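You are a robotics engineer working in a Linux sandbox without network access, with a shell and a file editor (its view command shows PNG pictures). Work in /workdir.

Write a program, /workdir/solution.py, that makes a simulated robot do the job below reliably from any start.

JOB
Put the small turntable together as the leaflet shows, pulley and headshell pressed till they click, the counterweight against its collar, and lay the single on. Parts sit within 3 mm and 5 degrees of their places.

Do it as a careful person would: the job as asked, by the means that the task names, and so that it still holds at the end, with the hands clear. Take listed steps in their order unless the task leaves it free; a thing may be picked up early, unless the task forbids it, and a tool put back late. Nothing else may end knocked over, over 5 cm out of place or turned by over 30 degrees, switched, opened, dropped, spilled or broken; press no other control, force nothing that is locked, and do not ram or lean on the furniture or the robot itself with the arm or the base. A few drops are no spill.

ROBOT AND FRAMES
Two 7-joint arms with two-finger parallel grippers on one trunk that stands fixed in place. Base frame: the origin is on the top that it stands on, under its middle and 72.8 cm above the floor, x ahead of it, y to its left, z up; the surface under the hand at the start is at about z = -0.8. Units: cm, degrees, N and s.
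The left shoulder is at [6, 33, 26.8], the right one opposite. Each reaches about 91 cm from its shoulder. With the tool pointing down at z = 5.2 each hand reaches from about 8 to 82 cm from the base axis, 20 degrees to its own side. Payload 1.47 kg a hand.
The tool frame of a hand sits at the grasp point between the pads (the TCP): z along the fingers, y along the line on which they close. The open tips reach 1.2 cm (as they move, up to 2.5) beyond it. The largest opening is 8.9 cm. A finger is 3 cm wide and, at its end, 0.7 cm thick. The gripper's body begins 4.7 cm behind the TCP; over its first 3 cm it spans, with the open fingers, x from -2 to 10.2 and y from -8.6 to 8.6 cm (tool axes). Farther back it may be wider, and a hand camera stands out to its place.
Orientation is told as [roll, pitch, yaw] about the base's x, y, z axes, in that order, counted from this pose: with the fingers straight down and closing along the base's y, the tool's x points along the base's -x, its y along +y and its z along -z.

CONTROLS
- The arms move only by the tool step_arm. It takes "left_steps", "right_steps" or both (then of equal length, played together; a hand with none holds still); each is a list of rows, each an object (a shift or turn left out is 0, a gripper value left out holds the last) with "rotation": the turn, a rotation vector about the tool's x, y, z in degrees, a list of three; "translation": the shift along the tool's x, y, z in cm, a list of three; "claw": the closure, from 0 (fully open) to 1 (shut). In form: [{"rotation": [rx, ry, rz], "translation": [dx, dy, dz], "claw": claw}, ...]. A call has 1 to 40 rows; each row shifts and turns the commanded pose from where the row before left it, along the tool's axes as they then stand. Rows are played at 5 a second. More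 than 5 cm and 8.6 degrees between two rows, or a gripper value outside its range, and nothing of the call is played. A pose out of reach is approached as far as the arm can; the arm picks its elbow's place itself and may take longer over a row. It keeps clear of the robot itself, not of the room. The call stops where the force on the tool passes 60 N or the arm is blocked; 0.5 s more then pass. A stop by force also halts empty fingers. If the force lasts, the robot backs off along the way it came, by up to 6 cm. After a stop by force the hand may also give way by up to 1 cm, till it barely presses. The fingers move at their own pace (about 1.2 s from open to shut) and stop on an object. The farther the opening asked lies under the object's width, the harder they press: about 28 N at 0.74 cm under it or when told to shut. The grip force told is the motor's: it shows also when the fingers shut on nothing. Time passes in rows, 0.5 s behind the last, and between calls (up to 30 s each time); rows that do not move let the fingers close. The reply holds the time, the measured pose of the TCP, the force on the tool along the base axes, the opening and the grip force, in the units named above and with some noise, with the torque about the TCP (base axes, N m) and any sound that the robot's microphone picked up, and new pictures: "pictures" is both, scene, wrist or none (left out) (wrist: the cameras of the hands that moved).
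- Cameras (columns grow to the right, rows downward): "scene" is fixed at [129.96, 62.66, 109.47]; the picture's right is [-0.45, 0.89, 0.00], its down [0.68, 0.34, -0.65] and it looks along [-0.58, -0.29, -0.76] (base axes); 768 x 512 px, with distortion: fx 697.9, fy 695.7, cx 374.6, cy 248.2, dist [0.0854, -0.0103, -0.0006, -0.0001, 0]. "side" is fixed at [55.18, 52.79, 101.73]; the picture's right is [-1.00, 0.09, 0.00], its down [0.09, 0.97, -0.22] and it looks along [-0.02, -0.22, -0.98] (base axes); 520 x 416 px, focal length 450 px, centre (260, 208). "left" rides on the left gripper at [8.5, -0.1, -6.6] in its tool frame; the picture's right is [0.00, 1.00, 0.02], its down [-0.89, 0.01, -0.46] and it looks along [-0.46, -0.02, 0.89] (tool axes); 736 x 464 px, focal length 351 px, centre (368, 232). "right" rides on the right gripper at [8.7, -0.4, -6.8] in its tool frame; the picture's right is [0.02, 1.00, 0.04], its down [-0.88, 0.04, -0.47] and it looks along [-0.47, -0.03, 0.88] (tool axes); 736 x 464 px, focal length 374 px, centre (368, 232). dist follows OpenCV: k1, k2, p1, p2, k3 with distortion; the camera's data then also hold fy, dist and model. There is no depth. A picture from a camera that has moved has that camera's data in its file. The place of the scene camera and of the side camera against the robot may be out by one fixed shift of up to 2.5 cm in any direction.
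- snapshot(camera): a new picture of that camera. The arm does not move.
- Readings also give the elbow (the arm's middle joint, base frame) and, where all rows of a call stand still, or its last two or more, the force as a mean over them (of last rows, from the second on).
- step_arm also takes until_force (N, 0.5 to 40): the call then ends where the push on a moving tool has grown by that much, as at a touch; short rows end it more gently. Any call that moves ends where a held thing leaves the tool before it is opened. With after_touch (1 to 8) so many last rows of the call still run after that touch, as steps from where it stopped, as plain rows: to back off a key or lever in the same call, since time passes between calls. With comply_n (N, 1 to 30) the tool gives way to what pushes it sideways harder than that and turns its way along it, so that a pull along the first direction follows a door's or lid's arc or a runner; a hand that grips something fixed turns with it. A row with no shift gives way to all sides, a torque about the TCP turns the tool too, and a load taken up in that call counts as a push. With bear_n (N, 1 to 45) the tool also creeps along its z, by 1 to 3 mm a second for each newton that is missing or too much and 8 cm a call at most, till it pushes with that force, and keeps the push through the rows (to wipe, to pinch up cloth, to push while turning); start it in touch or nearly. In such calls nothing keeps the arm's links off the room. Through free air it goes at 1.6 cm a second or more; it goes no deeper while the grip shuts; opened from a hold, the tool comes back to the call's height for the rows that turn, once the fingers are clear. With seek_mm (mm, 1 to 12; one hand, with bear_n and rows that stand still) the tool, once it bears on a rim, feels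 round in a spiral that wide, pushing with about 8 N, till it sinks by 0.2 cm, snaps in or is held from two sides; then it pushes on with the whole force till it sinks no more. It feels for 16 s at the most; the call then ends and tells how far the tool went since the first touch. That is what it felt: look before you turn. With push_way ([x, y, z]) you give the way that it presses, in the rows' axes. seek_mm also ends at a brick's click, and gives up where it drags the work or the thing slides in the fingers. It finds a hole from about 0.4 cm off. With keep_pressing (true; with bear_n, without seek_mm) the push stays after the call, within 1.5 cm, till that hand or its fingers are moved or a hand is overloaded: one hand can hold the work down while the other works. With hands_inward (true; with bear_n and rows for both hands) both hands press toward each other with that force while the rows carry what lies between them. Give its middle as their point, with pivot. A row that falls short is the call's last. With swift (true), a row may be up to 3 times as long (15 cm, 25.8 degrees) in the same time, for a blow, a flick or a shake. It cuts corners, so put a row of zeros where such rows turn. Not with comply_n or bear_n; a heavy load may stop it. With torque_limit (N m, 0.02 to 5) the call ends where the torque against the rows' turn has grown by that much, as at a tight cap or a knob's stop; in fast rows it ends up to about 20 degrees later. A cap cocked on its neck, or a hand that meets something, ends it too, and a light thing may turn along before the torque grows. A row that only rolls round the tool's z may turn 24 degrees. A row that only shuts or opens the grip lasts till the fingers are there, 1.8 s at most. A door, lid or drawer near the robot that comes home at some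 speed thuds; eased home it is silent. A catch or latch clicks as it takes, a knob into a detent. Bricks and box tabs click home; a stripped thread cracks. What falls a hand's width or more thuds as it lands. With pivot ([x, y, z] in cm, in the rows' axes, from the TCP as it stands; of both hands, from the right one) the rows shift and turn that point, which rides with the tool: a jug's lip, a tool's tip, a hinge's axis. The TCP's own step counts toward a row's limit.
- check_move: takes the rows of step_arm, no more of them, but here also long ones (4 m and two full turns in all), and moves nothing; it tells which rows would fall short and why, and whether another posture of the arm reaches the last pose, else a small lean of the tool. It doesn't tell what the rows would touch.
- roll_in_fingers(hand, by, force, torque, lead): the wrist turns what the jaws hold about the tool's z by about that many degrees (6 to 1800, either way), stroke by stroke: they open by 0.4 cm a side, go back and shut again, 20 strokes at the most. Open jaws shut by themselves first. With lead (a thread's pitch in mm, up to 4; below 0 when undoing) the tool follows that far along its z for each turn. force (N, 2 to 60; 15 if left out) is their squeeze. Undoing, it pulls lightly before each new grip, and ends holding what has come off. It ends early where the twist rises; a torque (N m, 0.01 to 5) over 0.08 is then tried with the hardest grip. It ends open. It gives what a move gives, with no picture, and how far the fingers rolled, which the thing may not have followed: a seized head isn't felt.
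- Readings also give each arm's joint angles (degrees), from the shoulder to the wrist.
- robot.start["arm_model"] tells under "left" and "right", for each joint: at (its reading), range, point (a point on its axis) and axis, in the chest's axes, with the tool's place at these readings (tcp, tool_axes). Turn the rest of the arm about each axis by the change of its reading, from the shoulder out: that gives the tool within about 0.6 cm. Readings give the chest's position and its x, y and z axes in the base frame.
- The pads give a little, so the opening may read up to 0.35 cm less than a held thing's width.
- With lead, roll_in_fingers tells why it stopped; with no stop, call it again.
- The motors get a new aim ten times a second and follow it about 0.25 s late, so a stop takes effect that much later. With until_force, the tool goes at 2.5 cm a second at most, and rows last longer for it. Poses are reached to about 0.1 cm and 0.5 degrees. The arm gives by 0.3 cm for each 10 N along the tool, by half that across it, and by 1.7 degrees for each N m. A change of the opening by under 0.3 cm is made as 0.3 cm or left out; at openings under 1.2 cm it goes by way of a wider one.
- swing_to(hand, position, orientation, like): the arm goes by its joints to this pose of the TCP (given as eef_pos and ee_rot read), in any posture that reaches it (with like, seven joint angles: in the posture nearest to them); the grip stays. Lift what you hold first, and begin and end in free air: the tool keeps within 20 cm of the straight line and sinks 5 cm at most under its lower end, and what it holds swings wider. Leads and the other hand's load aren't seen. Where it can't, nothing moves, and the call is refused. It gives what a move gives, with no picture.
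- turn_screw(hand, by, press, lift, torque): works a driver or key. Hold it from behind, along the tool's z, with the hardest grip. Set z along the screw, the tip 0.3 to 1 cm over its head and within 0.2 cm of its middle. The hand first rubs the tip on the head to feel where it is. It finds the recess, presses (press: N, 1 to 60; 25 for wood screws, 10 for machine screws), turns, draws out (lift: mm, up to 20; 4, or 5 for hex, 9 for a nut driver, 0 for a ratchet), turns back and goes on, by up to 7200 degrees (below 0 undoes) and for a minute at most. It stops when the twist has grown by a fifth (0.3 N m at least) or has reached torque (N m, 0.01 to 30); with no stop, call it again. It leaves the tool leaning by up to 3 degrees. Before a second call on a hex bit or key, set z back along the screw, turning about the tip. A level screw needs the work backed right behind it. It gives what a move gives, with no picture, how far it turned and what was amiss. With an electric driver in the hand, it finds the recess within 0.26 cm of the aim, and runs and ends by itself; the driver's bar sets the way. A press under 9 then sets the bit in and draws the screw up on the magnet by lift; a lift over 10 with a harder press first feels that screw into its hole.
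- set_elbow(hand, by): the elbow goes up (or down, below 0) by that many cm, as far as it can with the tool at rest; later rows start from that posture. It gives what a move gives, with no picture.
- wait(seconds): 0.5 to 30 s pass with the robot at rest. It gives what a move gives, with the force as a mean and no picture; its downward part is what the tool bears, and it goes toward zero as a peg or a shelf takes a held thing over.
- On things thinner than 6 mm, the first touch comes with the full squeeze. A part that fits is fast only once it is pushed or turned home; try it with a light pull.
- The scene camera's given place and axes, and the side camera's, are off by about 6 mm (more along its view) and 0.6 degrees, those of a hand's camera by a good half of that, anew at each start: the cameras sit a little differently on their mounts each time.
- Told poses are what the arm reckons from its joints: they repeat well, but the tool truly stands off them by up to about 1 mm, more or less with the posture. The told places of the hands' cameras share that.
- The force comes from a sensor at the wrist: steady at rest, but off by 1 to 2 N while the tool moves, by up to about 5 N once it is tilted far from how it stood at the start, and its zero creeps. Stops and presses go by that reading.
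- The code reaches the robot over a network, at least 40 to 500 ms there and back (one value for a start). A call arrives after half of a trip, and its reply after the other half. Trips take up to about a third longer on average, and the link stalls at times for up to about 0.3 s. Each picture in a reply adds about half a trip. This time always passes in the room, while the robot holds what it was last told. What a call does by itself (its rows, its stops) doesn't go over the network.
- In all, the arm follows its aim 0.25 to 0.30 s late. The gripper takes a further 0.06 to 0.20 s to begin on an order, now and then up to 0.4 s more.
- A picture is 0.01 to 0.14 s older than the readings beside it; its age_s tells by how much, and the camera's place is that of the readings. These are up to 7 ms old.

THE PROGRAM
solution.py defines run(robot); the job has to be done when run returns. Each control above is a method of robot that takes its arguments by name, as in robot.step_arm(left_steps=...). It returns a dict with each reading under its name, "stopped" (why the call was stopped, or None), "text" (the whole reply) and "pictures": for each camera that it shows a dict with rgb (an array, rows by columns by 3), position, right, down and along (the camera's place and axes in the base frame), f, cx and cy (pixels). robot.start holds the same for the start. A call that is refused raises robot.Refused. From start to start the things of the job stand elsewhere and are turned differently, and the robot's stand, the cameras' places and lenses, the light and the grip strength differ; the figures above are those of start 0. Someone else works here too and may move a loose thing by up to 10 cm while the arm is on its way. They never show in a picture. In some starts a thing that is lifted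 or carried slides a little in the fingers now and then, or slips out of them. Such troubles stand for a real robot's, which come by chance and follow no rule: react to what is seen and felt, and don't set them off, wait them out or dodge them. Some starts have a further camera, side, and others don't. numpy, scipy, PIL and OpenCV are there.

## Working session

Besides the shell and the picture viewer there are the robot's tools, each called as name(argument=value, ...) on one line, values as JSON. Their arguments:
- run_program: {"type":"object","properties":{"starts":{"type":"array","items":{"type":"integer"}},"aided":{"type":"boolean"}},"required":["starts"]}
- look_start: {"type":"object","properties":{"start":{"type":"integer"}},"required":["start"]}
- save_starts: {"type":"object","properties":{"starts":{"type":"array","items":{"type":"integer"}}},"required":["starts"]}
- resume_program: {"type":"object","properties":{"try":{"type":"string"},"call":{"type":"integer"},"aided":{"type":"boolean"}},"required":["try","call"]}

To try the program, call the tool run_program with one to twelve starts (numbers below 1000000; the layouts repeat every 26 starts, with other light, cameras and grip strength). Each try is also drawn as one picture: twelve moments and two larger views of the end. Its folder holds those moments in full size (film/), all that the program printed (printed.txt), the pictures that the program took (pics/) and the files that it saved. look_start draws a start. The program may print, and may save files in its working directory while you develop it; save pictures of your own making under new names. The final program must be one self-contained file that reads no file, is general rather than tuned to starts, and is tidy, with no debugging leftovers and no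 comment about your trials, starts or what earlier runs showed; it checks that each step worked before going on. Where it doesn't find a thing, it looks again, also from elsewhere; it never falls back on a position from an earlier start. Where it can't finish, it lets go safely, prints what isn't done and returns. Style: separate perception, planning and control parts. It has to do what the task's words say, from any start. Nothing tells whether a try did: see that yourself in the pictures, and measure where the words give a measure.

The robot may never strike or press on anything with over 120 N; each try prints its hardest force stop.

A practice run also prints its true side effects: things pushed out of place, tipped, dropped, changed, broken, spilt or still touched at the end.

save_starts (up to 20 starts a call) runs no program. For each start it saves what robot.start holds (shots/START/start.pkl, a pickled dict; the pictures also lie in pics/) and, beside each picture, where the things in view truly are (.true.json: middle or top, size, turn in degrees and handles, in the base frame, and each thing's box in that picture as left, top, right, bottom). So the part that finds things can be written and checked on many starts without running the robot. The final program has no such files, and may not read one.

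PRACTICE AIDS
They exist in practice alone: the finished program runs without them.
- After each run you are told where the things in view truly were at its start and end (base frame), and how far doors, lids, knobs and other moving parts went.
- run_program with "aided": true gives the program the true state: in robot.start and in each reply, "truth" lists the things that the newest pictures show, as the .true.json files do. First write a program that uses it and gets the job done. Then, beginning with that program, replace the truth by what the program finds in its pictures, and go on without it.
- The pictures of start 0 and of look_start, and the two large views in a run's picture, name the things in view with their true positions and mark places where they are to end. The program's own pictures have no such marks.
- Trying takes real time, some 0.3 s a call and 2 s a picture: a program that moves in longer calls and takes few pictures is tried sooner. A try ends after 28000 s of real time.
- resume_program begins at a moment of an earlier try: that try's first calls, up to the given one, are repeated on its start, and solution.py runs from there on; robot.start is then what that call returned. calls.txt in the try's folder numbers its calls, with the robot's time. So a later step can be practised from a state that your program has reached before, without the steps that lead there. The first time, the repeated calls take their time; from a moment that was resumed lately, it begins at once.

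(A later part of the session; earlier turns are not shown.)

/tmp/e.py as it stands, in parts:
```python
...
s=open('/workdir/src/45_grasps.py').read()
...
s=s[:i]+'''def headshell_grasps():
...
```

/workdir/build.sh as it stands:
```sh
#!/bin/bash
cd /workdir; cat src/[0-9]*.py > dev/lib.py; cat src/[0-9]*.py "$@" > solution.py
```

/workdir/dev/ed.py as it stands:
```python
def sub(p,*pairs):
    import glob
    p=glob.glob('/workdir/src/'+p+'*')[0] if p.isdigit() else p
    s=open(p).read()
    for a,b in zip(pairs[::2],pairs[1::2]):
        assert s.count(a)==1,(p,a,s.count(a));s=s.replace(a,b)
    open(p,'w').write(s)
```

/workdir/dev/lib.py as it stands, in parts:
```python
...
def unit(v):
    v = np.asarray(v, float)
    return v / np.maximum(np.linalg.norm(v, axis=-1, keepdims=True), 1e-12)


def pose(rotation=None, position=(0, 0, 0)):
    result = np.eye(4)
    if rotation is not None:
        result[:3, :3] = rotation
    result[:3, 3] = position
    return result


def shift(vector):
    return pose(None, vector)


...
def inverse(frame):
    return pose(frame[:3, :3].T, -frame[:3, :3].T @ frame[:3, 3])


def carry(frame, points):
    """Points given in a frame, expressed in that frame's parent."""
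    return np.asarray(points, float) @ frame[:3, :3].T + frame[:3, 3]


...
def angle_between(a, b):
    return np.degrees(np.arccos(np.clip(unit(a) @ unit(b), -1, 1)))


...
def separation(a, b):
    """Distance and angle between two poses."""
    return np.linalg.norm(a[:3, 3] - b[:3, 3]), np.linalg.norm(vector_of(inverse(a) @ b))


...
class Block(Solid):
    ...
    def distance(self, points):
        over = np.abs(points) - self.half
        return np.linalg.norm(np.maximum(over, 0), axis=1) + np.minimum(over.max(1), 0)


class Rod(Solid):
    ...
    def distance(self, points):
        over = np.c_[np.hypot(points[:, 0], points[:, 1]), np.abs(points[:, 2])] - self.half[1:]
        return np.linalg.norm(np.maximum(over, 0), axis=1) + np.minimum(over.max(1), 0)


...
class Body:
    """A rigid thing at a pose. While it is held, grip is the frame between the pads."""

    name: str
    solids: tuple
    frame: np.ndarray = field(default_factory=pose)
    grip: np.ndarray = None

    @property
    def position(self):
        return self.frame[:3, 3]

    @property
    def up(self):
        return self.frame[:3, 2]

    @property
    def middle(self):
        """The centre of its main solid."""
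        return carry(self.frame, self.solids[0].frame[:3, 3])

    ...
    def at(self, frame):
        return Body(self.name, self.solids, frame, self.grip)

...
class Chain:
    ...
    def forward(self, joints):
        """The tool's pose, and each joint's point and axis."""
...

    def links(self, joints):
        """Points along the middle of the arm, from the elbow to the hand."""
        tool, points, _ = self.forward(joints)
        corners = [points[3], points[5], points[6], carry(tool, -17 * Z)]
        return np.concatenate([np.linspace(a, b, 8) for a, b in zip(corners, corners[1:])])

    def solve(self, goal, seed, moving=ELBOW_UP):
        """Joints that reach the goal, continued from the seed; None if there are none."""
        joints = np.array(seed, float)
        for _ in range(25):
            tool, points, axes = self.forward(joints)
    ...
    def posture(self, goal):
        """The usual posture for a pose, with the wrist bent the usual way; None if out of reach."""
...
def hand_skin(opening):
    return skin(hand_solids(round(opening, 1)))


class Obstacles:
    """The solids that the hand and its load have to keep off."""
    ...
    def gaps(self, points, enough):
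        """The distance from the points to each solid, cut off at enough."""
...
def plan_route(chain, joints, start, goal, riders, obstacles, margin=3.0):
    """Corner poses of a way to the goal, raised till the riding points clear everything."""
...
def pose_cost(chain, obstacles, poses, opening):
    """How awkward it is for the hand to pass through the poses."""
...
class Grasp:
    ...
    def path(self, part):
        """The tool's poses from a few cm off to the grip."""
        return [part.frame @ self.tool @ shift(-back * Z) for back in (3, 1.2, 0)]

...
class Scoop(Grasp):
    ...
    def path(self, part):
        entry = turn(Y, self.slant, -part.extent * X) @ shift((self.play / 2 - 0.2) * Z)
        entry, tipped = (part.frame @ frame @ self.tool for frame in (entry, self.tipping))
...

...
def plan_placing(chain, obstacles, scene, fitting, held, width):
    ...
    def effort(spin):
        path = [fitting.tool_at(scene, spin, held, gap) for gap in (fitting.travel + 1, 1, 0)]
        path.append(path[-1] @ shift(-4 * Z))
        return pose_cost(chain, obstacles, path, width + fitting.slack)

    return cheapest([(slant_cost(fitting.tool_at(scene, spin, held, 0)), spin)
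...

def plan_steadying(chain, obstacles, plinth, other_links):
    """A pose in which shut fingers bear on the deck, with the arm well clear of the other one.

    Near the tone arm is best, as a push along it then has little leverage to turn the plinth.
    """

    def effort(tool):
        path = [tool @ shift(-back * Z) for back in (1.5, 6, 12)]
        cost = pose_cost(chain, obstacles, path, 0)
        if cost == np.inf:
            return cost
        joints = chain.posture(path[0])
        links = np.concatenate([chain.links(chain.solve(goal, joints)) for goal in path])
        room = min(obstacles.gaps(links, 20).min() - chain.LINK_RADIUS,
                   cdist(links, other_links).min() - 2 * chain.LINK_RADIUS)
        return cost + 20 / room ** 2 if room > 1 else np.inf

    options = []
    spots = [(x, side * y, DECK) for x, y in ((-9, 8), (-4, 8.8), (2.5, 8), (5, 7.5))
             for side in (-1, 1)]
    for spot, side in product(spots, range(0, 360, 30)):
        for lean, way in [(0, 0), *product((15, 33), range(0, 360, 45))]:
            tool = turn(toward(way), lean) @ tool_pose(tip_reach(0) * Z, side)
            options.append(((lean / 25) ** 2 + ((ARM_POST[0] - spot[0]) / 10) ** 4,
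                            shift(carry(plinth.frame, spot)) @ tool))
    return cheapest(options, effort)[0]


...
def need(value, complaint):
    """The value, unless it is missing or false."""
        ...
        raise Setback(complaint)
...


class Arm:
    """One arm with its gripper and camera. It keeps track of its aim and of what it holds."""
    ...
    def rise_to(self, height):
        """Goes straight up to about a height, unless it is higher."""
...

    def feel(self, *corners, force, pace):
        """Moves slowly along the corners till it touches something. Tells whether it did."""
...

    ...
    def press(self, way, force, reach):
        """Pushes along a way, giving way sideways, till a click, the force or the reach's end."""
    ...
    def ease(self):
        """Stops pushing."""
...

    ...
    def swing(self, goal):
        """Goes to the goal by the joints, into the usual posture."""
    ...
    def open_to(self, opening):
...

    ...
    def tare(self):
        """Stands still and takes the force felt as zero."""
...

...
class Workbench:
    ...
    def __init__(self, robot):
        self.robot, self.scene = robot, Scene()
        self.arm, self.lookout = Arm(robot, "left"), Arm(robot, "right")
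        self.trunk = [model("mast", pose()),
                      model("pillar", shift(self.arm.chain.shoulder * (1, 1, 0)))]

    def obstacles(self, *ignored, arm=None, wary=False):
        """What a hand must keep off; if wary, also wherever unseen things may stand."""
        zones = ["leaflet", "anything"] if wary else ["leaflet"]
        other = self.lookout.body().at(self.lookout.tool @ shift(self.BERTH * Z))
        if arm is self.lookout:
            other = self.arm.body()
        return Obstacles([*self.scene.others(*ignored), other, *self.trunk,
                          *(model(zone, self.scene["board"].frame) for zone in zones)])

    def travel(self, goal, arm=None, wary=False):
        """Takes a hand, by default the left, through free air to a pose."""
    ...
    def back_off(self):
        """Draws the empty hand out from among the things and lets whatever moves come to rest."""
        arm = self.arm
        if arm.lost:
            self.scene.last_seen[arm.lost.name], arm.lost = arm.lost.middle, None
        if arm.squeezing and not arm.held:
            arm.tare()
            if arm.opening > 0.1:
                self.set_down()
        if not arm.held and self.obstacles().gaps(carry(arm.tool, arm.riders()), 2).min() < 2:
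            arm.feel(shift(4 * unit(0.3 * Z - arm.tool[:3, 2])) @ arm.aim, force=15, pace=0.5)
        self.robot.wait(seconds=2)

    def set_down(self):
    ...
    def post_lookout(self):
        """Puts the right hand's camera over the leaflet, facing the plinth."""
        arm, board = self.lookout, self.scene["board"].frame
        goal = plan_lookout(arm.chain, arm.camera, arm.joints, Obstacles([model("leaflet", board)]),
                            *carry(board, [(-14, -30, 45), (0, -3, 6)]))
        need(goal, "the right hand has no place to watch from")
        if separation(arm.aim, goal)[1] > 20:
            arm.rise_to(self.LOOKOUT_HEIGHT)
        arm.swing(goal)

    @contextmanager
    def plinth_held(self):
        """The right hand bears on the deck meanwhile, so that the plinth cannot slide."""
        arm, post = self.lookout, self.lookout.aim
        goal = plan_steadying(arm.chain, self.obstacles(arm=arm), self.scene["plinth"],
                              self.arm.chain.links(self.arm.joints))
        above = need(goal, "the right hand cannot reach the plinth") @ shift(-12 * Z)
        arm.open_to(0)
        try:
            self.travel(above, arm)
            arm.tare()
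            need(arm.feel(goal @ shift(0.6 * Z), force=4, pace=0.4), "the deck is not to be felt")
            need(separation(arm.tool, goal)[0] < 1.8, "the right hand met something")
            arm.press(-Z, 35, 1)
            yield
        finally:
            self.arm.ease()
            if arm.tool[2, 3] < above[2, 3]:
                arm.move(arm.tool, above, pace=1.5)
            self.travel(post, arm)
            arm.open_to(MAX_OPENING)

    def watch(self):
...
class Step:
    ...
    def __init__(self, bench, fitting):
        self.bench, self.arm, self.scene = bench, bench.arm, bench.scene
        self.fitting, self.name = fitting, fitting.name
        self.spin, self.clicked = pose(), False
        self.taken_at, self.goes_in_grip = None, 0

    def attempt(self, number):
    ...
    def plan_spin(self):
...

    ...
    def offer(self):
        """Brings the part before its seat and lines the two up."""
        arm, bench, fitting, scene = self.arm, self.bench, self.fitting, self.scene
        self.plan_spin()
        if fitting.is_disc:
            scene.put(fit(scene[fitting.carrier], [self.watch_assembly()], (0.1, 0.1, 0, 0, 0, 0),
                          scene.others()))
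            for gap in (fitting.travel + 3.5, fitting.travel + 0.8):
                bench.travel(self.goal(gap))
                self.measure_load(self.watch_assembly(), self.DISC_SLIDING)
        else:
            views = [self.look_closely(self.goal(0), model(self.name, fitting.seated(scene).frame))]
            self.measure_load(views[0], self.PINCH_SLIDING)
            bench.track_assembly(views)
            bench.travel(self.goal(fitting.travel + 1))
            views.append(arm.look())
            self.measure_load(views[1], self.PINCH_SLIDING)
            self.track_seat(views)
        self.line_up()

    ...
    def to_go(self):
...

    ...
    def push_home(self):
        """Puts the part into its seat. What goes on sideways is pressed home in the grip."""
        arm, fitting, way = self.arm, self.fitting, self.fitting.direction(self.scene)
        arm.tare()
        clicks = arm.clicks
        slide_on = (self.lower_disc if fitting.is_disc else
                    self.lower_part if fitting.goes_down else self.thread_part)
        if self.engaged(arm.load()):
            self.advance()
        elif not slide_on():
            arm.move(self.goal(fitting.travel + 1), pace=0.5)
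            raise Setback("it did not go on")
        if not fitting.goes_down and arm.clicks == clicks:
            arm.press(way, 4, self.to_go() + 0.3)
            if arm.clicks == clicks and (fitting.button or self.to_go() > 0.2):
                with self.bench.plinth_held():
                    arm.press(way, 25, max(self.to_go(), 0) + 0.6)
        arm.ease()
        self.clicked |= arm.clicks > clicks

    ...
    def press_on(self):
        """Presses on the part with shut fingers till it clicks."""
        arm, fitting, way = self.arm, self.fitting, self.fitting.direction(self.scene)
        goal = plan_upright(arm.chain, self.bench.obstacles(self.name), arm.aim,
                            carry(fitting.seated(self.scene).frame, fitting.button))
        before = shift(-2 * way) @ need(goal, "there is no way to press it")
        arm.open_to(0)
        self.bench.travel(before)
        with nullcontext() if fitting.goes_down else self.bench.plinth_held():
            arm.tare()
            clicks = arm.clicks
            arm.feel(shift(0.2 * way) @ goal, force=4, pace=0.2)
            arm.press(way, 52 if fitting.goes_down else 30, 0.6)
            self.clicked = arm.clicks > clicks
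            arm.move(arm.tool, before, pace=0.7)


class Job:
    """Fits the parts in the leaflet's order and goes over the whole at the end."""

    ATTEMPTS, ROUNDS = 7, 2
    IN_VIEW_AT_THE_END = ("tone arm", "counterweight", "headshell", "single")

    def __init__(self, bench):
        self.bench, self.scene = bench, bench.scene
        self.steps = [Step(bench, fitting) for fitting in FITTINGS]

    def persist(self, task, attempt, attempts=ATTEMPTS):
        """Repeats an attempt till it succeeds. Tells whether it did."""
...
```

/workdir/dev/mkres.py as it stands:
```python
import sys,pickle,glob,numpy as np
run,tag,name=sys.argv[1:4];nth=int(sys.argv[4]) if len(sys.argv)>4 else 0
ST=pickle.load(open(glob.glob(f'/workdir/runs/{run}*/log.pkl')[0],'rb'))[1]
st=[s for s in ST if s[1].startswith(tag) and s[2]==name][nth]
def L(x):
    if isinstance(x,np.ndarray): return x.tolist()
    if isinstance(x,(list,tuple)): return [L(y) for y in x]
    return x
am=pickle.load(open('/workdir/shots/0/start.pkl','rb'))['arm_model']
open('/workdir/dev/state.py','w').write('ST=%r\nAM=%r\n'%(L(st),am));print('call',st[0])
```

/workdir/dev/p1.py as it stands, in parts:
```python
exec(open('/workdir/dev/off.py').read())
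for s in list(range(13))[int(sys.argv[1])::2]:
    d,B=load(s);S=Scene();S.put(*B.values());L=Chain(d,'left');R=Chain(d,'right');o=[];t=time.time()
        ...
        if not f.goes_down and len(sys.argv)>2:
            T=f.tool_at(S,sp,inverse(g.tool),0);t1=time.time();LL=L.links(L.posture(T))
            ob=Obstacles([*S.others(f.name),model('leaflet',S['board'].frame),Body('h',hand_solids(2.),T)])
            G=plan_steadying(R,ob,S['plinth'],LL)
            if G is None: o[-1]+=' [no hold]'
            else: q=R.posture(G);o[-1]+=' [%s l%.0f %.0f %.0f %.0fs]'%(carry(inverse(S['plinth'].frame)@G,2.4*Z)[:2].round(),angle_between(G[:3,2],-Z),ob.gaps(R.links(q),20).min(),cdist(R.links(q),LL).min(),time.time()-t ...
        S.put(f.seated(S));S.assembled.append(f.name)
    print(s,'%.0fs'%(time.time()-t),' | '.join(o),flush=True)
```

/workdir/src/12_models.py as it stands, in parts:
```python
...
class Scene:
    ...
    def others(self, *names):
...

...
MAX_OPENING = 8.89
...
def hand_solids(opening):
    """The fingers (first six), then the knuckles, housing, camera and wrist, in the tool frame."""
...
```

```bash
cd /workdir && grep -n "cdist\|\.links(" src/*.py | cut -c1-150; cat dev/ed.py; cat > /tmp/e1.py <<'EOF'
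exec(open('dev/ed.py').read())
sub('40','''    def links(self, joints):
        """Points along the middle of the arm, from the elbow to the hand."""
        tool, points, _ = self.forward(joints)
        corners = [points[3], points[5], points[6], carry(tool, -17 * Z)]
        return np.concatenate([np.linspace(a, b, 8) for a, b in zip(corners, corners[1:])])
''','''    def links(self, joints):
        """The two ends of each link from the elbow to the hand."""
        tool, points, _ = self.forward(joints)
        corners = [points[3], points[5], points[6], carry(tool, -17 * Z)]
        return list(zip(corners, corners[1:]))

    def body(self, joints):
        return Body("arm", tuple(Rod(a, unit(b - a), (-3, np.linalg.norm(b - a) + 3), self.LINK_RADIUS,
                                     "white") for a, b in self.links(joints)))
''')
sub('47','''def plan_steadying(chain, obstacles, plinth, other_links):''','''def plan_steadying(chain, obstacles, plinth, other_arm):''',
'''        links = np.concatenate([chain.links(chain.solve(goal, joints)) for goal in path])
        room = min(obstacles.gaps(links, 20).min() - chain.LINK_RADIUS,
                   cdist(links, other_links).min() - 2 * chain.LINK_RADIUS)
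''','''        links = np.concatenate([np.linspace(*link, 8) for goal in path
                                for link in chain.links(chain.solve(goal, joints))])
        room = min(obstacles.gaps(links, 20).min() - chain.LINK_RADIUS,
                   *(other_arm.distance(carry(goal, hand_skin(0))).min() for goal in path))
''')
sub('70','''        other = self.lookout.body().at(self.lookout.tool @ shift(self.BERTH * Z))
        if arm is self.lookout:
            other = self.arm.body()
        return Obstacles([*self.scene.others(*ignored), other, *self.trunk,''','''        other = [self.lookout.body().at(self.lookout.tool @ shift(self.BERTH * Z))]
        if arm is self.lookout:
            other = [self.arm.body(), self.arm.chain.body(self.arm.joints)]
        return Obstacles([*self.scene.others(*ignored), *other, *self.trunk,''',
'''        self.arm, self.lookout = Arm(robot, "left"), Arm(robot, "right")
''','''        self.arm, self.lookout, self.post = Arm(robot, "left"), Arm(robot, "right"), None
''',
'''    def obstacles(self, *ignored''','''    @property
    def clicks(self):
        return self.arm.clicks + self.lookout.clicks

    def obstacles(self, *ignored''',
'''            arm.feel(shift(4 * unit(0.3 * Z - arm.tool[:3, 2])) @ arm.aim, force=15, pace=0.5)
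''','''            arm.feel(shift(4 * unit(0.3 * Z - arm.tool[:3, 2])) @ arm.aim, force=15, pace=0.5)
        self.recall_lookout()
''',
'''        need(goal, "the right hand has no place to watch from")
        if separation(arm.aim, goal)[1] > 20:
            arm.rise_to(self.LOOKOUT_HEIGHT)
        arm.swing(goal)
''','''        self.post = need(goal, "the right hand has no place to watch from")
        if separation(arm.aim, goal)[1] > 20:
            arm.rise_to(self.LOOKOUT_HEIGHT)
        arm.swing(goal)

    def recall_lookout(self):
        """Brings the right hand back to its post, if it is away and there is a way."""
        for _ in range(2):
            if separation(self.lookout.aim, self.post)[0] > 1:
                with suppress(Setback, self.robot.Refused):
                    self.travel(self.post, self.lookout)
                    self.lookout.open_to(MAX_OPENING)
''',
'''        arm, post = self.lookout, self.lookout.aim
        goal = plan_steadying(arm.chain, self.obstacles(arm=arm), self.scene["plinth"],
                              self.arm.chain.links(self.arm.joints))''','''        arm = self.lookout
        goal = plan_steadying(arm.chain, self.obstacles(arm=arm), self.scene["plinth"],
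                              self.arm.chain.body(self.arm.joints))''',
'''            self.travel(post, arm)
            arm.open_to(MAX_OPENING)
''','''            self.recall_lookout()
''')
sub('80','''        self.spin, self.clicked = pose(), False
        self.taken_at, self.goes_in_grip = None, 0
''','''        self.spin, self.earlier_clicks = pose(), np.inf
        self.taken_at, self.goes_in_grip = None, 0

    @property
    def clicked(self):
        return self.bench.clicks > self.earlier_clicks
''',
'''        self.plan_spin()
        if fitting.is_disc:''','''        self.earlier_clicks = bench.clicks
        self.plan_spin()
        if fitting.is_disc:''',
'''        arm.tare()
        clicks = arm.clicks
        slide_on''','''        arm.tare()
        slide_on''',
'''        if not fitting.goes_down and arm.clicks == clicks:
            arm.press(way, 4, self.to_go() + 0.3)
            if arm.clicks == clicks and''','''        if not fitting.goes_down and not self.clicked:
            arm.press(way, 4, self.to_go() + 0.3)
            if not self.clicked and''',
'''        arm.ease()
        self.clicked |= arm.clicks > clicks
''','''        arm.ease()
''',
'''            clicks = arm.clicks
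            arm.feel(shift(0.2 * way) @ goal, force=4, pace=0.2)
            arm.press(way, 52 if fitting.goes_down else 30, 0.6)
            self.clicked = arm.clicks > clicks
''','''            arm.feel(shift(0.2 * way) @ goal, force=4, pace=0.2)
            if not self.clicked:
                arm.press(way, 52 if fitting.goes_down else 30, 0.6)
''')
EOF
python3 /tmp/e1.py; grep -n "clicked" dev/resume.py dev/mkres.py; cat dev/resume.py
```

```text
src/00_head.py:16:from scipy.spatial.distance import cdist
src/47_handling.py:158:        links = np.concatenate([chain.links(chain.solve(goal, joints)) for goal in path])
src/47_handling.py:160:                   cdist(links, other_links).min() - 2 * chain.LINK_RADIUS)
src/70_cell.py:117:                              self.arm.chain.links(self.arm.joints))
def sub(p,*pairs):
    import glob
    p=glob.glob('/workdir/src/'+p+'*')[0] if p.isdigit() else p
    s=open(p).read()
    for a,b in zip(pairs[::2],pairs[1::2]):
        assert s.count(a)==1,(p,a,s.count(a));s=s.replace(a,b)
    open(p,'w').write(s)
dev/resume.py:10:    for s in j.steps: s.clicked=s.name in j.scene.assembled
def resumed(robot):
    robot.start={**robot.wait(seconds=0.5),'arm_model':AM,'pictures':{h:robot.snapshot(camera=h)['pictures'][h] for h in('left','right')}}
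    b=Workbench(robot);A=np.array
    b.scene.put(*[model(n,A(f)) for n,f in ST[3] if n!='table']);b.scene.assembled=ST[4]
    if ST[5]: b.arm.held,b.arm.held_width=model(ST[5][0],A(ST[5][1])),b.arm.opening
    b.arm.aim=A(ST[6]);b.arm.mount.correction=A(ST[8]);b.arm.mount.deck=A(ST[9]);b.lookout.mount.correction=A(ST[10])
    return b
def run(robot):
    j=Job(resumed(robot))
    for s in j.steps: s.clicked=s.name in j.scene.assembled
    j.assemble()
```

```bash
cd /workdir && cat > /tmp/e2.py <<'EOF'
exec(open('dev/ed.py').read())
sub('00','from scipy.spatial.distance import cdist\n','')
sub('dev/resume.py','s.clicked=s.name in j.scene.assembled','s.earlier_clicks=-1 if s.name in j.scene.assembled else 0','    return b\n','    b.post=b.lookout.aim\n    return b\n')
sub('dev/p1.py',"LL=L.links(L.posture(T))","LL=L.body(L.posture(T))","Body('h',hand_solids(2.),T)])","Body('h',hand_solids(2.),T),LL])",
"""            else: q=R.posture(G);o[-1]+=' [%s l%.0f %.0f %.0f %.0fs]'%(carry(inverse(S['plinth'].frame)@G,2.4*Z)[:2].round(),angle_between(G[:3,2],-Z),ob.gaps(R.links(q),20).min(),cdist(R.links(q),LL).min(),time.time()-t1)""",
"""            else:
                q=R.posture(LK);rt=plan_route(R,q,LK,G@shift(-12*Z),hand_skin(0),ob);m=h=99
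                for p_ in rt or []: q=R.solve(p_,q);m=min(m,LL.distance(np.concatenate([np.linspace(*l,8) for l in R.links(q)])).min()-6);h=min(h,LL.distance(carry(p_,hand_skin(0))).min())
                o[-1]+=' [%s l%.0f link %.0f hand %.0f %.0fs]'%(carry(inverse(S['plinth'].frame)@G,2.4*Z)[:2].round(),angle_between(G[:3,2],-Z),m,h,time.time()-t1)""",
"' | '.join(o)","' | '.join(o if len(sys.argv)<3 else o[5:7])")
EOF
python3 /tmp/e2.py; ./build.sh dev/dbg.py dev/hook.py; export OMP_NUM_THREADS=1 OPENBLAS_NUM_THREADS=1; (python3 dev/p1.py 0 hold > /tmp/a0 2>&1 & python3 dev/p1.py 1 hold > /tmp/a1 2>&1; wait); cat /tmp/a0 /tmp/a1
```

```text
0 80s cou g0 3.4/0.2 d16 [[ 2. -8.] l15 link 6 hand 6 14s] | hea g9 1.9/0.7 d17 [no hold]
2 89s cou g0 3.4/1.3 d16 [no hold] | hea g0 3.2/0.1 d17 [[2. 8.] l15 link 11 hand 7 16s]
4 76s cou g0 3.4/0.5 d16 [no hold] | hea g1 3.1/0.3 d17 [[5. 8.] l15 link 14 hand 11 12s]
6 72s cou g0 3.1/0.4 d16 [[-4.  9.] l15 link 8 hand 5 27s] | hea g2 0.8/0.6 d17 [[5. 8.] l15 link 17 hand 14 9s]
8 69s cou g3 0.7/0.5 d16 [[-4.  9.] l15 link 9 hand 6 27s] | hea g1 2.3/0.2 d17 [[2. 8.] l15 link 15 hand 12 8s]
10 75s cou g0 3.5/0.5 d16 [no hold] | hea g2 0.9/0.6 d17 [[5. 8.] l15 link 18 hand 15 6s]
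12 70s cou g3 3.1/0.3 d16 [no hold] | hea g2 0.9/0.7 d17 [[5. 8.] l15 link 17 hand 13 12s]
1 86s cou g0 3.4/0.5 d16 [no hold] | hea g1 2.5/0.2 d17 [[5. 8.] l15 link 14 hand 11 12s]
3 64s cou g0 3.3/0.4 d16 [[-4.  9.] l15 link 8 hand 6 25s] | hea g2 1.4/0.6 d17 [[5. 8.] l15 link 17 hand 13 9s]
5 68s cou g0 3.3/0.4 d16 [[-4.  9.] l15 link 8 hand 6 27s] | hea g9 1.9/0.2 d17 [[3. 8.] l0 link 9 hand 7 8s]
7 71s cou g0 3.4/0.4 d16 [[-4.  9.] l15 link 8 hand 5 24s] | hea g0 3.8/0.2 d17 [[2. 8.] l15 link 11 hand 8 16s]
9 68s cou g0 3.4/0.4 d16 [[-4.  9.] l15 link 8 hand 3 24s] | hea g0 3.0/0.1 d17 [[2. 8.] l15 link 11 hand 7 14s]
11 77s cou g0 3.4/0.4 d19 [[-4.  9.] l15 link 8 hand 5 32s] | hea g0 3.0/0.1 d17 [[2. 8.] l15 link 11 hand 7 11s]
```

```bash
cd /workdir && cat > /tmp/e2.py <<'EOF'
exec(open('dev/ed.py').read())
sub('47','for back in (1.5, 6, 12)]','for back in (1.5, 4, 7)]')
sub('70','@ shift(-12 * Z)','@ shift(-7 * Z)')
sub('dev/p1.py','shift(-12*Z)','shift(-7*Z)',"for s in list(range(13))[int(sys.argv[1])::2]:","for s in eval(sys.argv[3]) if len(sys.argv)>3 else list(range(13))[int(sys.argv[1])::2]:")
EOF
python3 /tmp/e2.py; ./build.sh dev/dbg.py dev/hook.py; export OMP_NUM_THREADS=1 OPENBLAS_NUM_THREADS=1; (python3 dev/p1.py 0 hold [0,26] > /tmp/a0 2>&1 & python3 dev/p1.py 1 hold [52,5] > /tmp/a1 2>&1; wait); cat /tmp/a0 /tmp/a1; python3 tbl.py | head -30 | cut -c1-200
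```

```text
0 87s cou g0 3.4/0.2 d16 [[ 2. -8.] l15 link 7 hand 7 16s] | hea g9 1.9/0.7 d17 [[-9. -8.] l33 link 3 hand 1 35s]
26 89s cou g0 3.4/0.2 d16 [[ 2. -8.] l15 link 7 hand 7 18s] | hea g9 1.9/0.7 d17 [[-9. -8.] l33 link 99 hand 99 36s]
52 85s cou g0 3.4/0.2 d16 [[ 2. -8.] l15 link 7 hand 7 16s] | hea g9 1.9/0.5 d17 [[-9. -8.] l33 link 3 hand 1 35s]
5 71s cou g0 3.3/0.4 d16 [[-4.  9.] l15 link 99 hand 99 29s] | hea g9 1.9/0.2 d17 [[3. 8.] l0 link 8 hand 7 10s]
turntable plinth
   0 [60.4, 20.5, 5.0] [27.0, 20.0, 9.8] 3.0 0 [0.1, 9.9] local [ 2.1 -1.8]
   1 [54.4, 13.3, 5.2] [27.0, 20.0, 9.8] -170.0 0 [0.3, 10.1] local [ 0.1 -4.7]
   2 [53.5, 18.2, 5.3] [27.0, 20.0, 9.8] -163.0 0 [0.4, 10.2] local [ 0.  -4.9]
   3 [57.2, 10.0, 5.2] [27.0, 20.0, 9.8] 170.0 0 [0.3, 10.1] local [-1.2 -5.1]
   4 [56.7, 17.8, 5.4] [27.0, 20.0, 9.8] -169.0 0 [0.5, 10.3] local [-1.9 -4.4]
   5 [58.5, 12.6, 5.4] [27.0, 20.0, 9.8] 172.0 0 [0.5, 10.3] local [-1.2 -4.9]
   6 [55.1, 10.8, 5.3] [27.0, 20.0, 9.8] 174.0 0 [0.4, 10.2] local [-1.4 -5.5]
   7 [56.4, 17.7, 4.9] [27.0, 20.0, 9.8] 178.0 0 [0.0, 9.8] local [-1.4 -3.8]
   8 [57.3, 9.9, 5.4] [27.0, 20.0, 9.8] -170.0 0 [0.5, 10.3] local [-1.  -3.1]
   9 [53.8, 11.4, 5.3] [27.0, 20.0, 9.8] 176.0 0 [0.4, 10.2] local [-1.2 -5.8]
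   10 [55.6, 16.9, 4.9] [27.0, 20.0, 9.8] -166.0 0 [0.0, 9.8] local [-1.1 -2.4]
   11 [54.2, 10.8, 5.5] [27.0, 20.0, 9.8] 177.0 0 [0.6, 10.4] local [-0.6 -4.4]
   12 [54.5, 24.0, 4.9] [27.0, 20.0, 9.8] 172.0 0 [0.0, 9.8] local [-1.7 -5.1]
   26 [60.4, 20.5, 5.0] [27.0, 20.0, 9.8] 3.0 0 [0.1, 9.9] local [ 2.1 -1.8]
   27 [54.4, 13.3, 5.2] [27.0, 20.0, 9.8] -170.0 0 [0.3, 10.1] local [ 0.1 -4.7]
   28 [53.5, 18.2, 5.3] [27.0, 20.0, 9.8] -163.0 0 [0.4, 10.2] local [ 0.  -4.9]
   29 [57.2, 10.0, 5.2] [27.0, 20.0, 9.8] 170.0 0 [0.3, 10.1] local [-1.2 -5.1]
   30 [56.7, 17.8, 5.4] [27.0, 20.0, 9.8] -169.0 0 [0.5, 10.3] local [-1.9 -4.4]
   31 [58.5, 12.6, 5.4] [27.0, 20.0, 9.8] 172.0 0 [0.5, 10.3] local [-1.2 -4.9]
   32 [55.1, 10.8, 5.3] [27.0, 20.0, 9.8] 174.0 0 [0.4, 10.2] local [-1.4 -5.5]
   33 [56.4, 17.7, 4.9] [27.0, 20.0, 9.8] 178.0 0 [0.0, 9.8] local [-1.4 -3.8]
   34 [57.3, 9.9, 5.4] [27.0, 20.0, 9.8] -170.0 0 [0.5, 10.3] local [-1.  -3.1]
   35 [53.8, 11.4, 5.3] [27.0, 20.0, 9.8] 176.0 0 [0.4, 10.2] local [-1.2 -5.9]
   36 [55.6, 16.9, 4.9] [27.0, 20.0, 9.8] -166.0 0 [0.0, 9.8] local [-1.1 -2.4]
   37 [54.2, 10.8, 5.5] [27.0, 20.0, 9.8] 177.0 0 [0.6, 10.4] local [-0.6 -4.4]
   38 [54.5, 24.0, 4.9] [27.0, 20.0, 9.8] 172.0 0 [0.0, 9.8] local [-1.7 -5.1]
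   52 [60.4, 20.5, 5.0] [27.0, 20.0, 9.8] 3.0 0 [0.1, 9.9] local [ 2.1 -1.7]
   55 [57.2, 10.0, 5.2] [27.0, 20.0, 9.8] 170.0 0 [0.3, 10.1] local [-1.2 -5.1]
   57 [58.5, 12.6, 5.4] [27.0, 20.0, 9.8] 172.0 0 [0.5, 10.3] local [-1.2 -4.9]Traceback (most recent call last):
  File "/workdir/tbl.py", line 16, in <module>
    print('  ',s,t['centre'],t['size'],t['yaw'],t['tilt'],t['foot_top_z'],'local',np.round(l,1))
    ~~~~~^^^^^^^^^^^^^^^^^^^^^^^^^^^^^^^^^^^^^^^^^^^^^^^^^^^^^^^^^^^^^^^^^^^^^^^^^^^^^^^^^^^^^^^
BrokenPipeError: [Errno 32] Broken pipe
```

```bash
cd /workdir && for r in runs/01[2-9]* runs/02*; do [ -f $r/log.txt ] && echo "$r: $(awk '/-- push_home counterweight/{f=1} /-- let_go counterweight/{f=0} f' $r/log.txt | grep -o 'F\[[^]]*\]\|to_go: [-0-9.]*' | tr '\n' ' ' | cut -c1-220)"; done | grep "F\["
```

```text
runs/012_start1: F[0.4,-0.2,-0.4] to_go: 2.71 F[0.5,-2.1,2.6] to_go: -0.10 to_go: -0.10 to_go: -0.10 F[1.7,-4.6,0.0] to_go: -0.12 to_go: -0.12 F[1.8,-4.8,0.0] to_go: -0.12 to_go: -0.12 F[2.7,-6.6,-0.6] to_go: -0.12 F[1.9,-3.5,0.0] to_go:
runs/012_start3: F[-0.4,0.5,-0.4] to_go: 2.70 F[-1.0,0.0,1.4] to_go: -0.05 to_go: -0.05 to_go: -0.05 F[-0.8,0.5,1.1] to_go: -0.04 to_go: -0.04 F[-0.9,-2.0,0.2] to_go: -0.06 to_go: -0.06 F[-1.4,-3.0,0.0] to_go: -0.07 to_go: -0.07 F[-0.7,-
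runs/012_start4: F[-0.1,0.1,0.1] to_go: 2.69 F[0.2,-1.0,1.9] to_go: -0.04 to_go: -0.04 to_go: -0.04 F[0.0,-0.6,3.4] to_go: -0.03 to_go: -0.03 F[1.1,-3.3,1.0] to_go: -0.05 to_go: -0.05 F[1.4,-5.3,0.4] to_go: -0.07 to_go: -0.07 F[1.3,-5.1,
runs/013_start3: F[-0.3,0.5,-0.2] to_go: 2.69 F[-0.6,-2.1,0.0] to_go: -0.10 to_go: -0.10 F[-1.5,-3.6,-0.1] F[-0.5,-4.7,-0.2] F[-0.9,-5.7,-0.7] to_go: -0.14 F[-0.4,-3.0,-0.4] 
runs/013_start4: F[0.0,0.1,0.2] to_go: 2.70 F[0.4,-1.1,0.4] to_go: 2.28 F[-0.8,-0.5,0.5] to_go: -0.83 F[-0.1,0.2,0.2] to_go: -0.15 to_go: -0.15 F[-0.3,0.0,0.2] F[-0.6,-0.1,0.5] F[-0.1,0.0,0.1] to_go: -0.39 F[-0.2,0.2,0.0] F[0.1,-0.3,1.0]
runs/013_start6: F[0.2,0.7,0.0] to_go: 2.72 F[0.5,-0.2,0.0] to_go: -0.01 to_go: -0.01 F[0.2,-2.0,0.4] F[0.1,-2.2,0.3] F[-0.1,-4.3,0.0] F[-0.1,-3.9,0.2] F[-0.1,-6.3,-0.1] to_go: -0.04 F[0.2,0.2,0.3] 
runs/016_start10: F[0.3,0.5,-0.5] F[0.2,0.5,-0.5] to_go: 2.68 F[0.9,-2.3,-0.4] to_go: -0.09 F[2.0,-3.9,-0.5] to_go: -0.09 F[1.8,-2.4,-0.2] 
runs/016_start5: F[-0.2,-0.1,-0.2] F[-0.3,-0.1,-0.3] to_go: 2.69 F[-0.2,-0.8,-0.5] F[-0.1,0.3,-0.2] F[-0.4,0.4,-0.2] F[-0.1,0.1,-0.2] F[0.1,0.2,-0.1] to_go: 2.69 F[-0.5,-0.9,-0.1] F[-0.4,0.5,-0.7] F[0.0,0.1,-0.4] F[0.0,0.3,-0.5] to_go: 2
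runs/016_start7: F[-0.4,0.0,-0.4] F[-0.3,0.2,-0.2] to_go: 2.66 F[-0.2,-1.0,0.8] to_go: 0.02 F[0.5,-2.1,0.2] F[0.2,-3.7,-0.2] F[-0.9,-4.4,0.2] to_go: -0.00 F[-0.7,-1.0,2.8] 
runs/016_start9: F[0.3,0.0,-0.3] F[0.4,-0.1,-0.4] to_go: 2.72 F[0.6,-1.2,0.1] to_go: 0.04 F[1.0,-2.5,-0.1] F[-0.6,-2.7,0.3] F[-0.2,-4.3,-0.3] to_go: 0.02 F[0.3,-0.8,0.2] 
runs/023_start27: F[0.2,0.6,-0.7] F[0.2,0.4,-0.6] to_go: 2.69 F[0.2,-0.8,0.1] to_go: -0.01 F[0.5,-1.7,1.9] F[1.6,-2.8,-0.1] F[2.0,-5.1,-0.4] to_go: -0.03 F[0.9,-0.8,2.0] 
runs/025_start28: F[-1.5,1.7,-1.4] F[-1.5,1.5,-1.5] to_go: 2.70 F[-0.2,-0.4,0.4] to_go: -0.06 F[0.8,-2.4,-1.2] to_go: -0.08 F[-1.0,0.6,-0.8] 
runs/027_start52: F[0.1,-0.3,-0.7] F[0.1,-0.2,-0.5] to_go: 2.71 F[-0.8,2.4,0.5] to_go: 0.00 F[0.3,2.8,0.1] F[-0.3,3.9,0.5] to_go: -0.00 F[0.3,0.4,0.0] 
```

```bash
cd /workdir && cat > /tmp/e2.py <<'EOF'
exec(open('dev/ed.py').read())
sub('80','''                with self.bench.plinth_held():
                    arm.press(way, 25''','''                with suppress(Setback), self.bench.plinth_held():
                    arm.press(way, 25''','ATTEMPTS, ROUNDS = 7, 2','ATTEMPTS, ROUNDS = 9, 2')
sub('47','''        return pose_cost(chain, obstacles, path, width + fitting.slack)
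''','''        crowds_right_arm = max(path[0][1, 2], 0) if fitting.needs_steadying else 0
        return pose_cost(chain, obstacles, path, width + fitting.slack) + 12 * crowds_right_arm
''')
sub('45','''    @property
    def spins(self):''','''    @property
    def needs_steadying(self):
        """Whether pressing it home would push the plinth along."""
        return bool(self.button) and not self.goes_down

    @property
    def spins(self):''')
sub('80','''        with nullcontext() if fitting.goes_down else self.bench.plinth_held():''','''        with self.bench.plinth_held() if fitting.needs_steadying else nullcontext():''')
EOF
python3 /tmp/e2.py; ./build.sh dev/dbg.py dev/hook.py; export OMP_NUM_THREADS=1 OPENBLAS_NUM_THREADS=1; (python3 dev/p1.py 0 hold [0,26] > /tmp/a0 2>&1 & python3 dev/p1.py 1 hold [52,5] > /tmp/a1 2>&1; wait); cat /tmp/a0 /tmp/a1
```

```text
0 64s cou g0 3.4/0.2 d16 [[ 2. -8.] l15 link 7 hand 7 12s] | hea g0 4.6/0.3 d17 [[-4. -9.] l15 link 2 hand 1 24s]
26 54s cou g0 3.4/0.2 d16 [[ 2. -8.] l15 link 7 hand 7 12s] | hea g0 4.6/0.3 d17 [[-4. -9.] l15 link 2 hand 1 18s]
52 61s cou g0 3.4/0.2 d16 [[ 2. -8.] l15 link 7 hand 7 12s] | hea g0 4.6/0.3 d17 [[-4. -9.] l15 link 2 hand 1 21s]
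5 56s cou g0 3.3/0.4 d16 [[-4.  9.] l15 link 99 hand 99 21s] | hea g9 1.9/0.2 d17 [[3. 8.] l0 link 8 hand 7 7s]
```

run_program(starts=[26], aided=true)

```text
start 26: the program ran to its end; ended at 763 s after 346 calls; force stops 0; side effects: none; picture: runs/028_start26/film.png
truly, at the start (base frame, cm): turntable plinth middle [60.4, 20.5, 5.0], turned 3.0 degrees; idler wheel middle [59.6, 36.1, 0.6], turned -173.0 degrees; platter hub middle [82.8, 33.8, 2.7], turned -99.0 degrees; teal platter middle [34.2, 18.0, 2.8], turned 49.0 degrees; tone arm middle [22.1, 22.6, 4.2], turned -179.0 degrees; counterweight middle [47.2, 33.3, 1.3], turned 180.0 degrees; centre adaptor middle [68.8, 38.0, 0.5], turned 60.0 degrees; vinyl single middle [84.2, 18.9, 2.7], turned 180.0 degrees; motor pulley middle [62.5, 34.9, 0.8], turned 59.0 degrees; headshell middle [37.0, 32.6, 1.2], turned 72.0 degrees; leaflet middle [60.3, -10.4, 12.5], turned 178.0 degrees; red work board middle [58.3, 22.3, 2.5], turned -179.0 degrees
truly, at the end (base frame, cm): turntable plinth middle [60.4, 20.6, 5.0], turned 3.0 degrees; idler wheel middle [53.6, 17.8, 6.5], turned -136.0 degrees; platter hub middle [56.9, 20.4, 6.9], turned -48.0 degrees; teal platter middle [56.9, 20.4, 7.9], turned 29.0 degrees; tone arm middle [69.7, 23.3, 8.4], turned 3.0 degrees; counterweight middle [69.4, 29.7, 9.3], turned 3.0 degrees; centre adaptor middle [56.9, 20.4, 9.1], turned 108.0 degrees; vinyl single middle [56.9, 20.4, 8.5], turned 141.0 degrees; motor pulley middle [51.8, 16.4, 6.4], turned 119.0 degrees; headshell middle [70.9, 14.1, 9.2], turned 3.0 degrees; red work board middle [58.3, 22.3, 2.5], turned -179.0 degrees; leaflet middle [60.3, -10.4, 12.5],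 turned 178.0 degrees
headshell: there is no way on
headshell: the right hand cannot reach the plinth
The turntable is put together.
```

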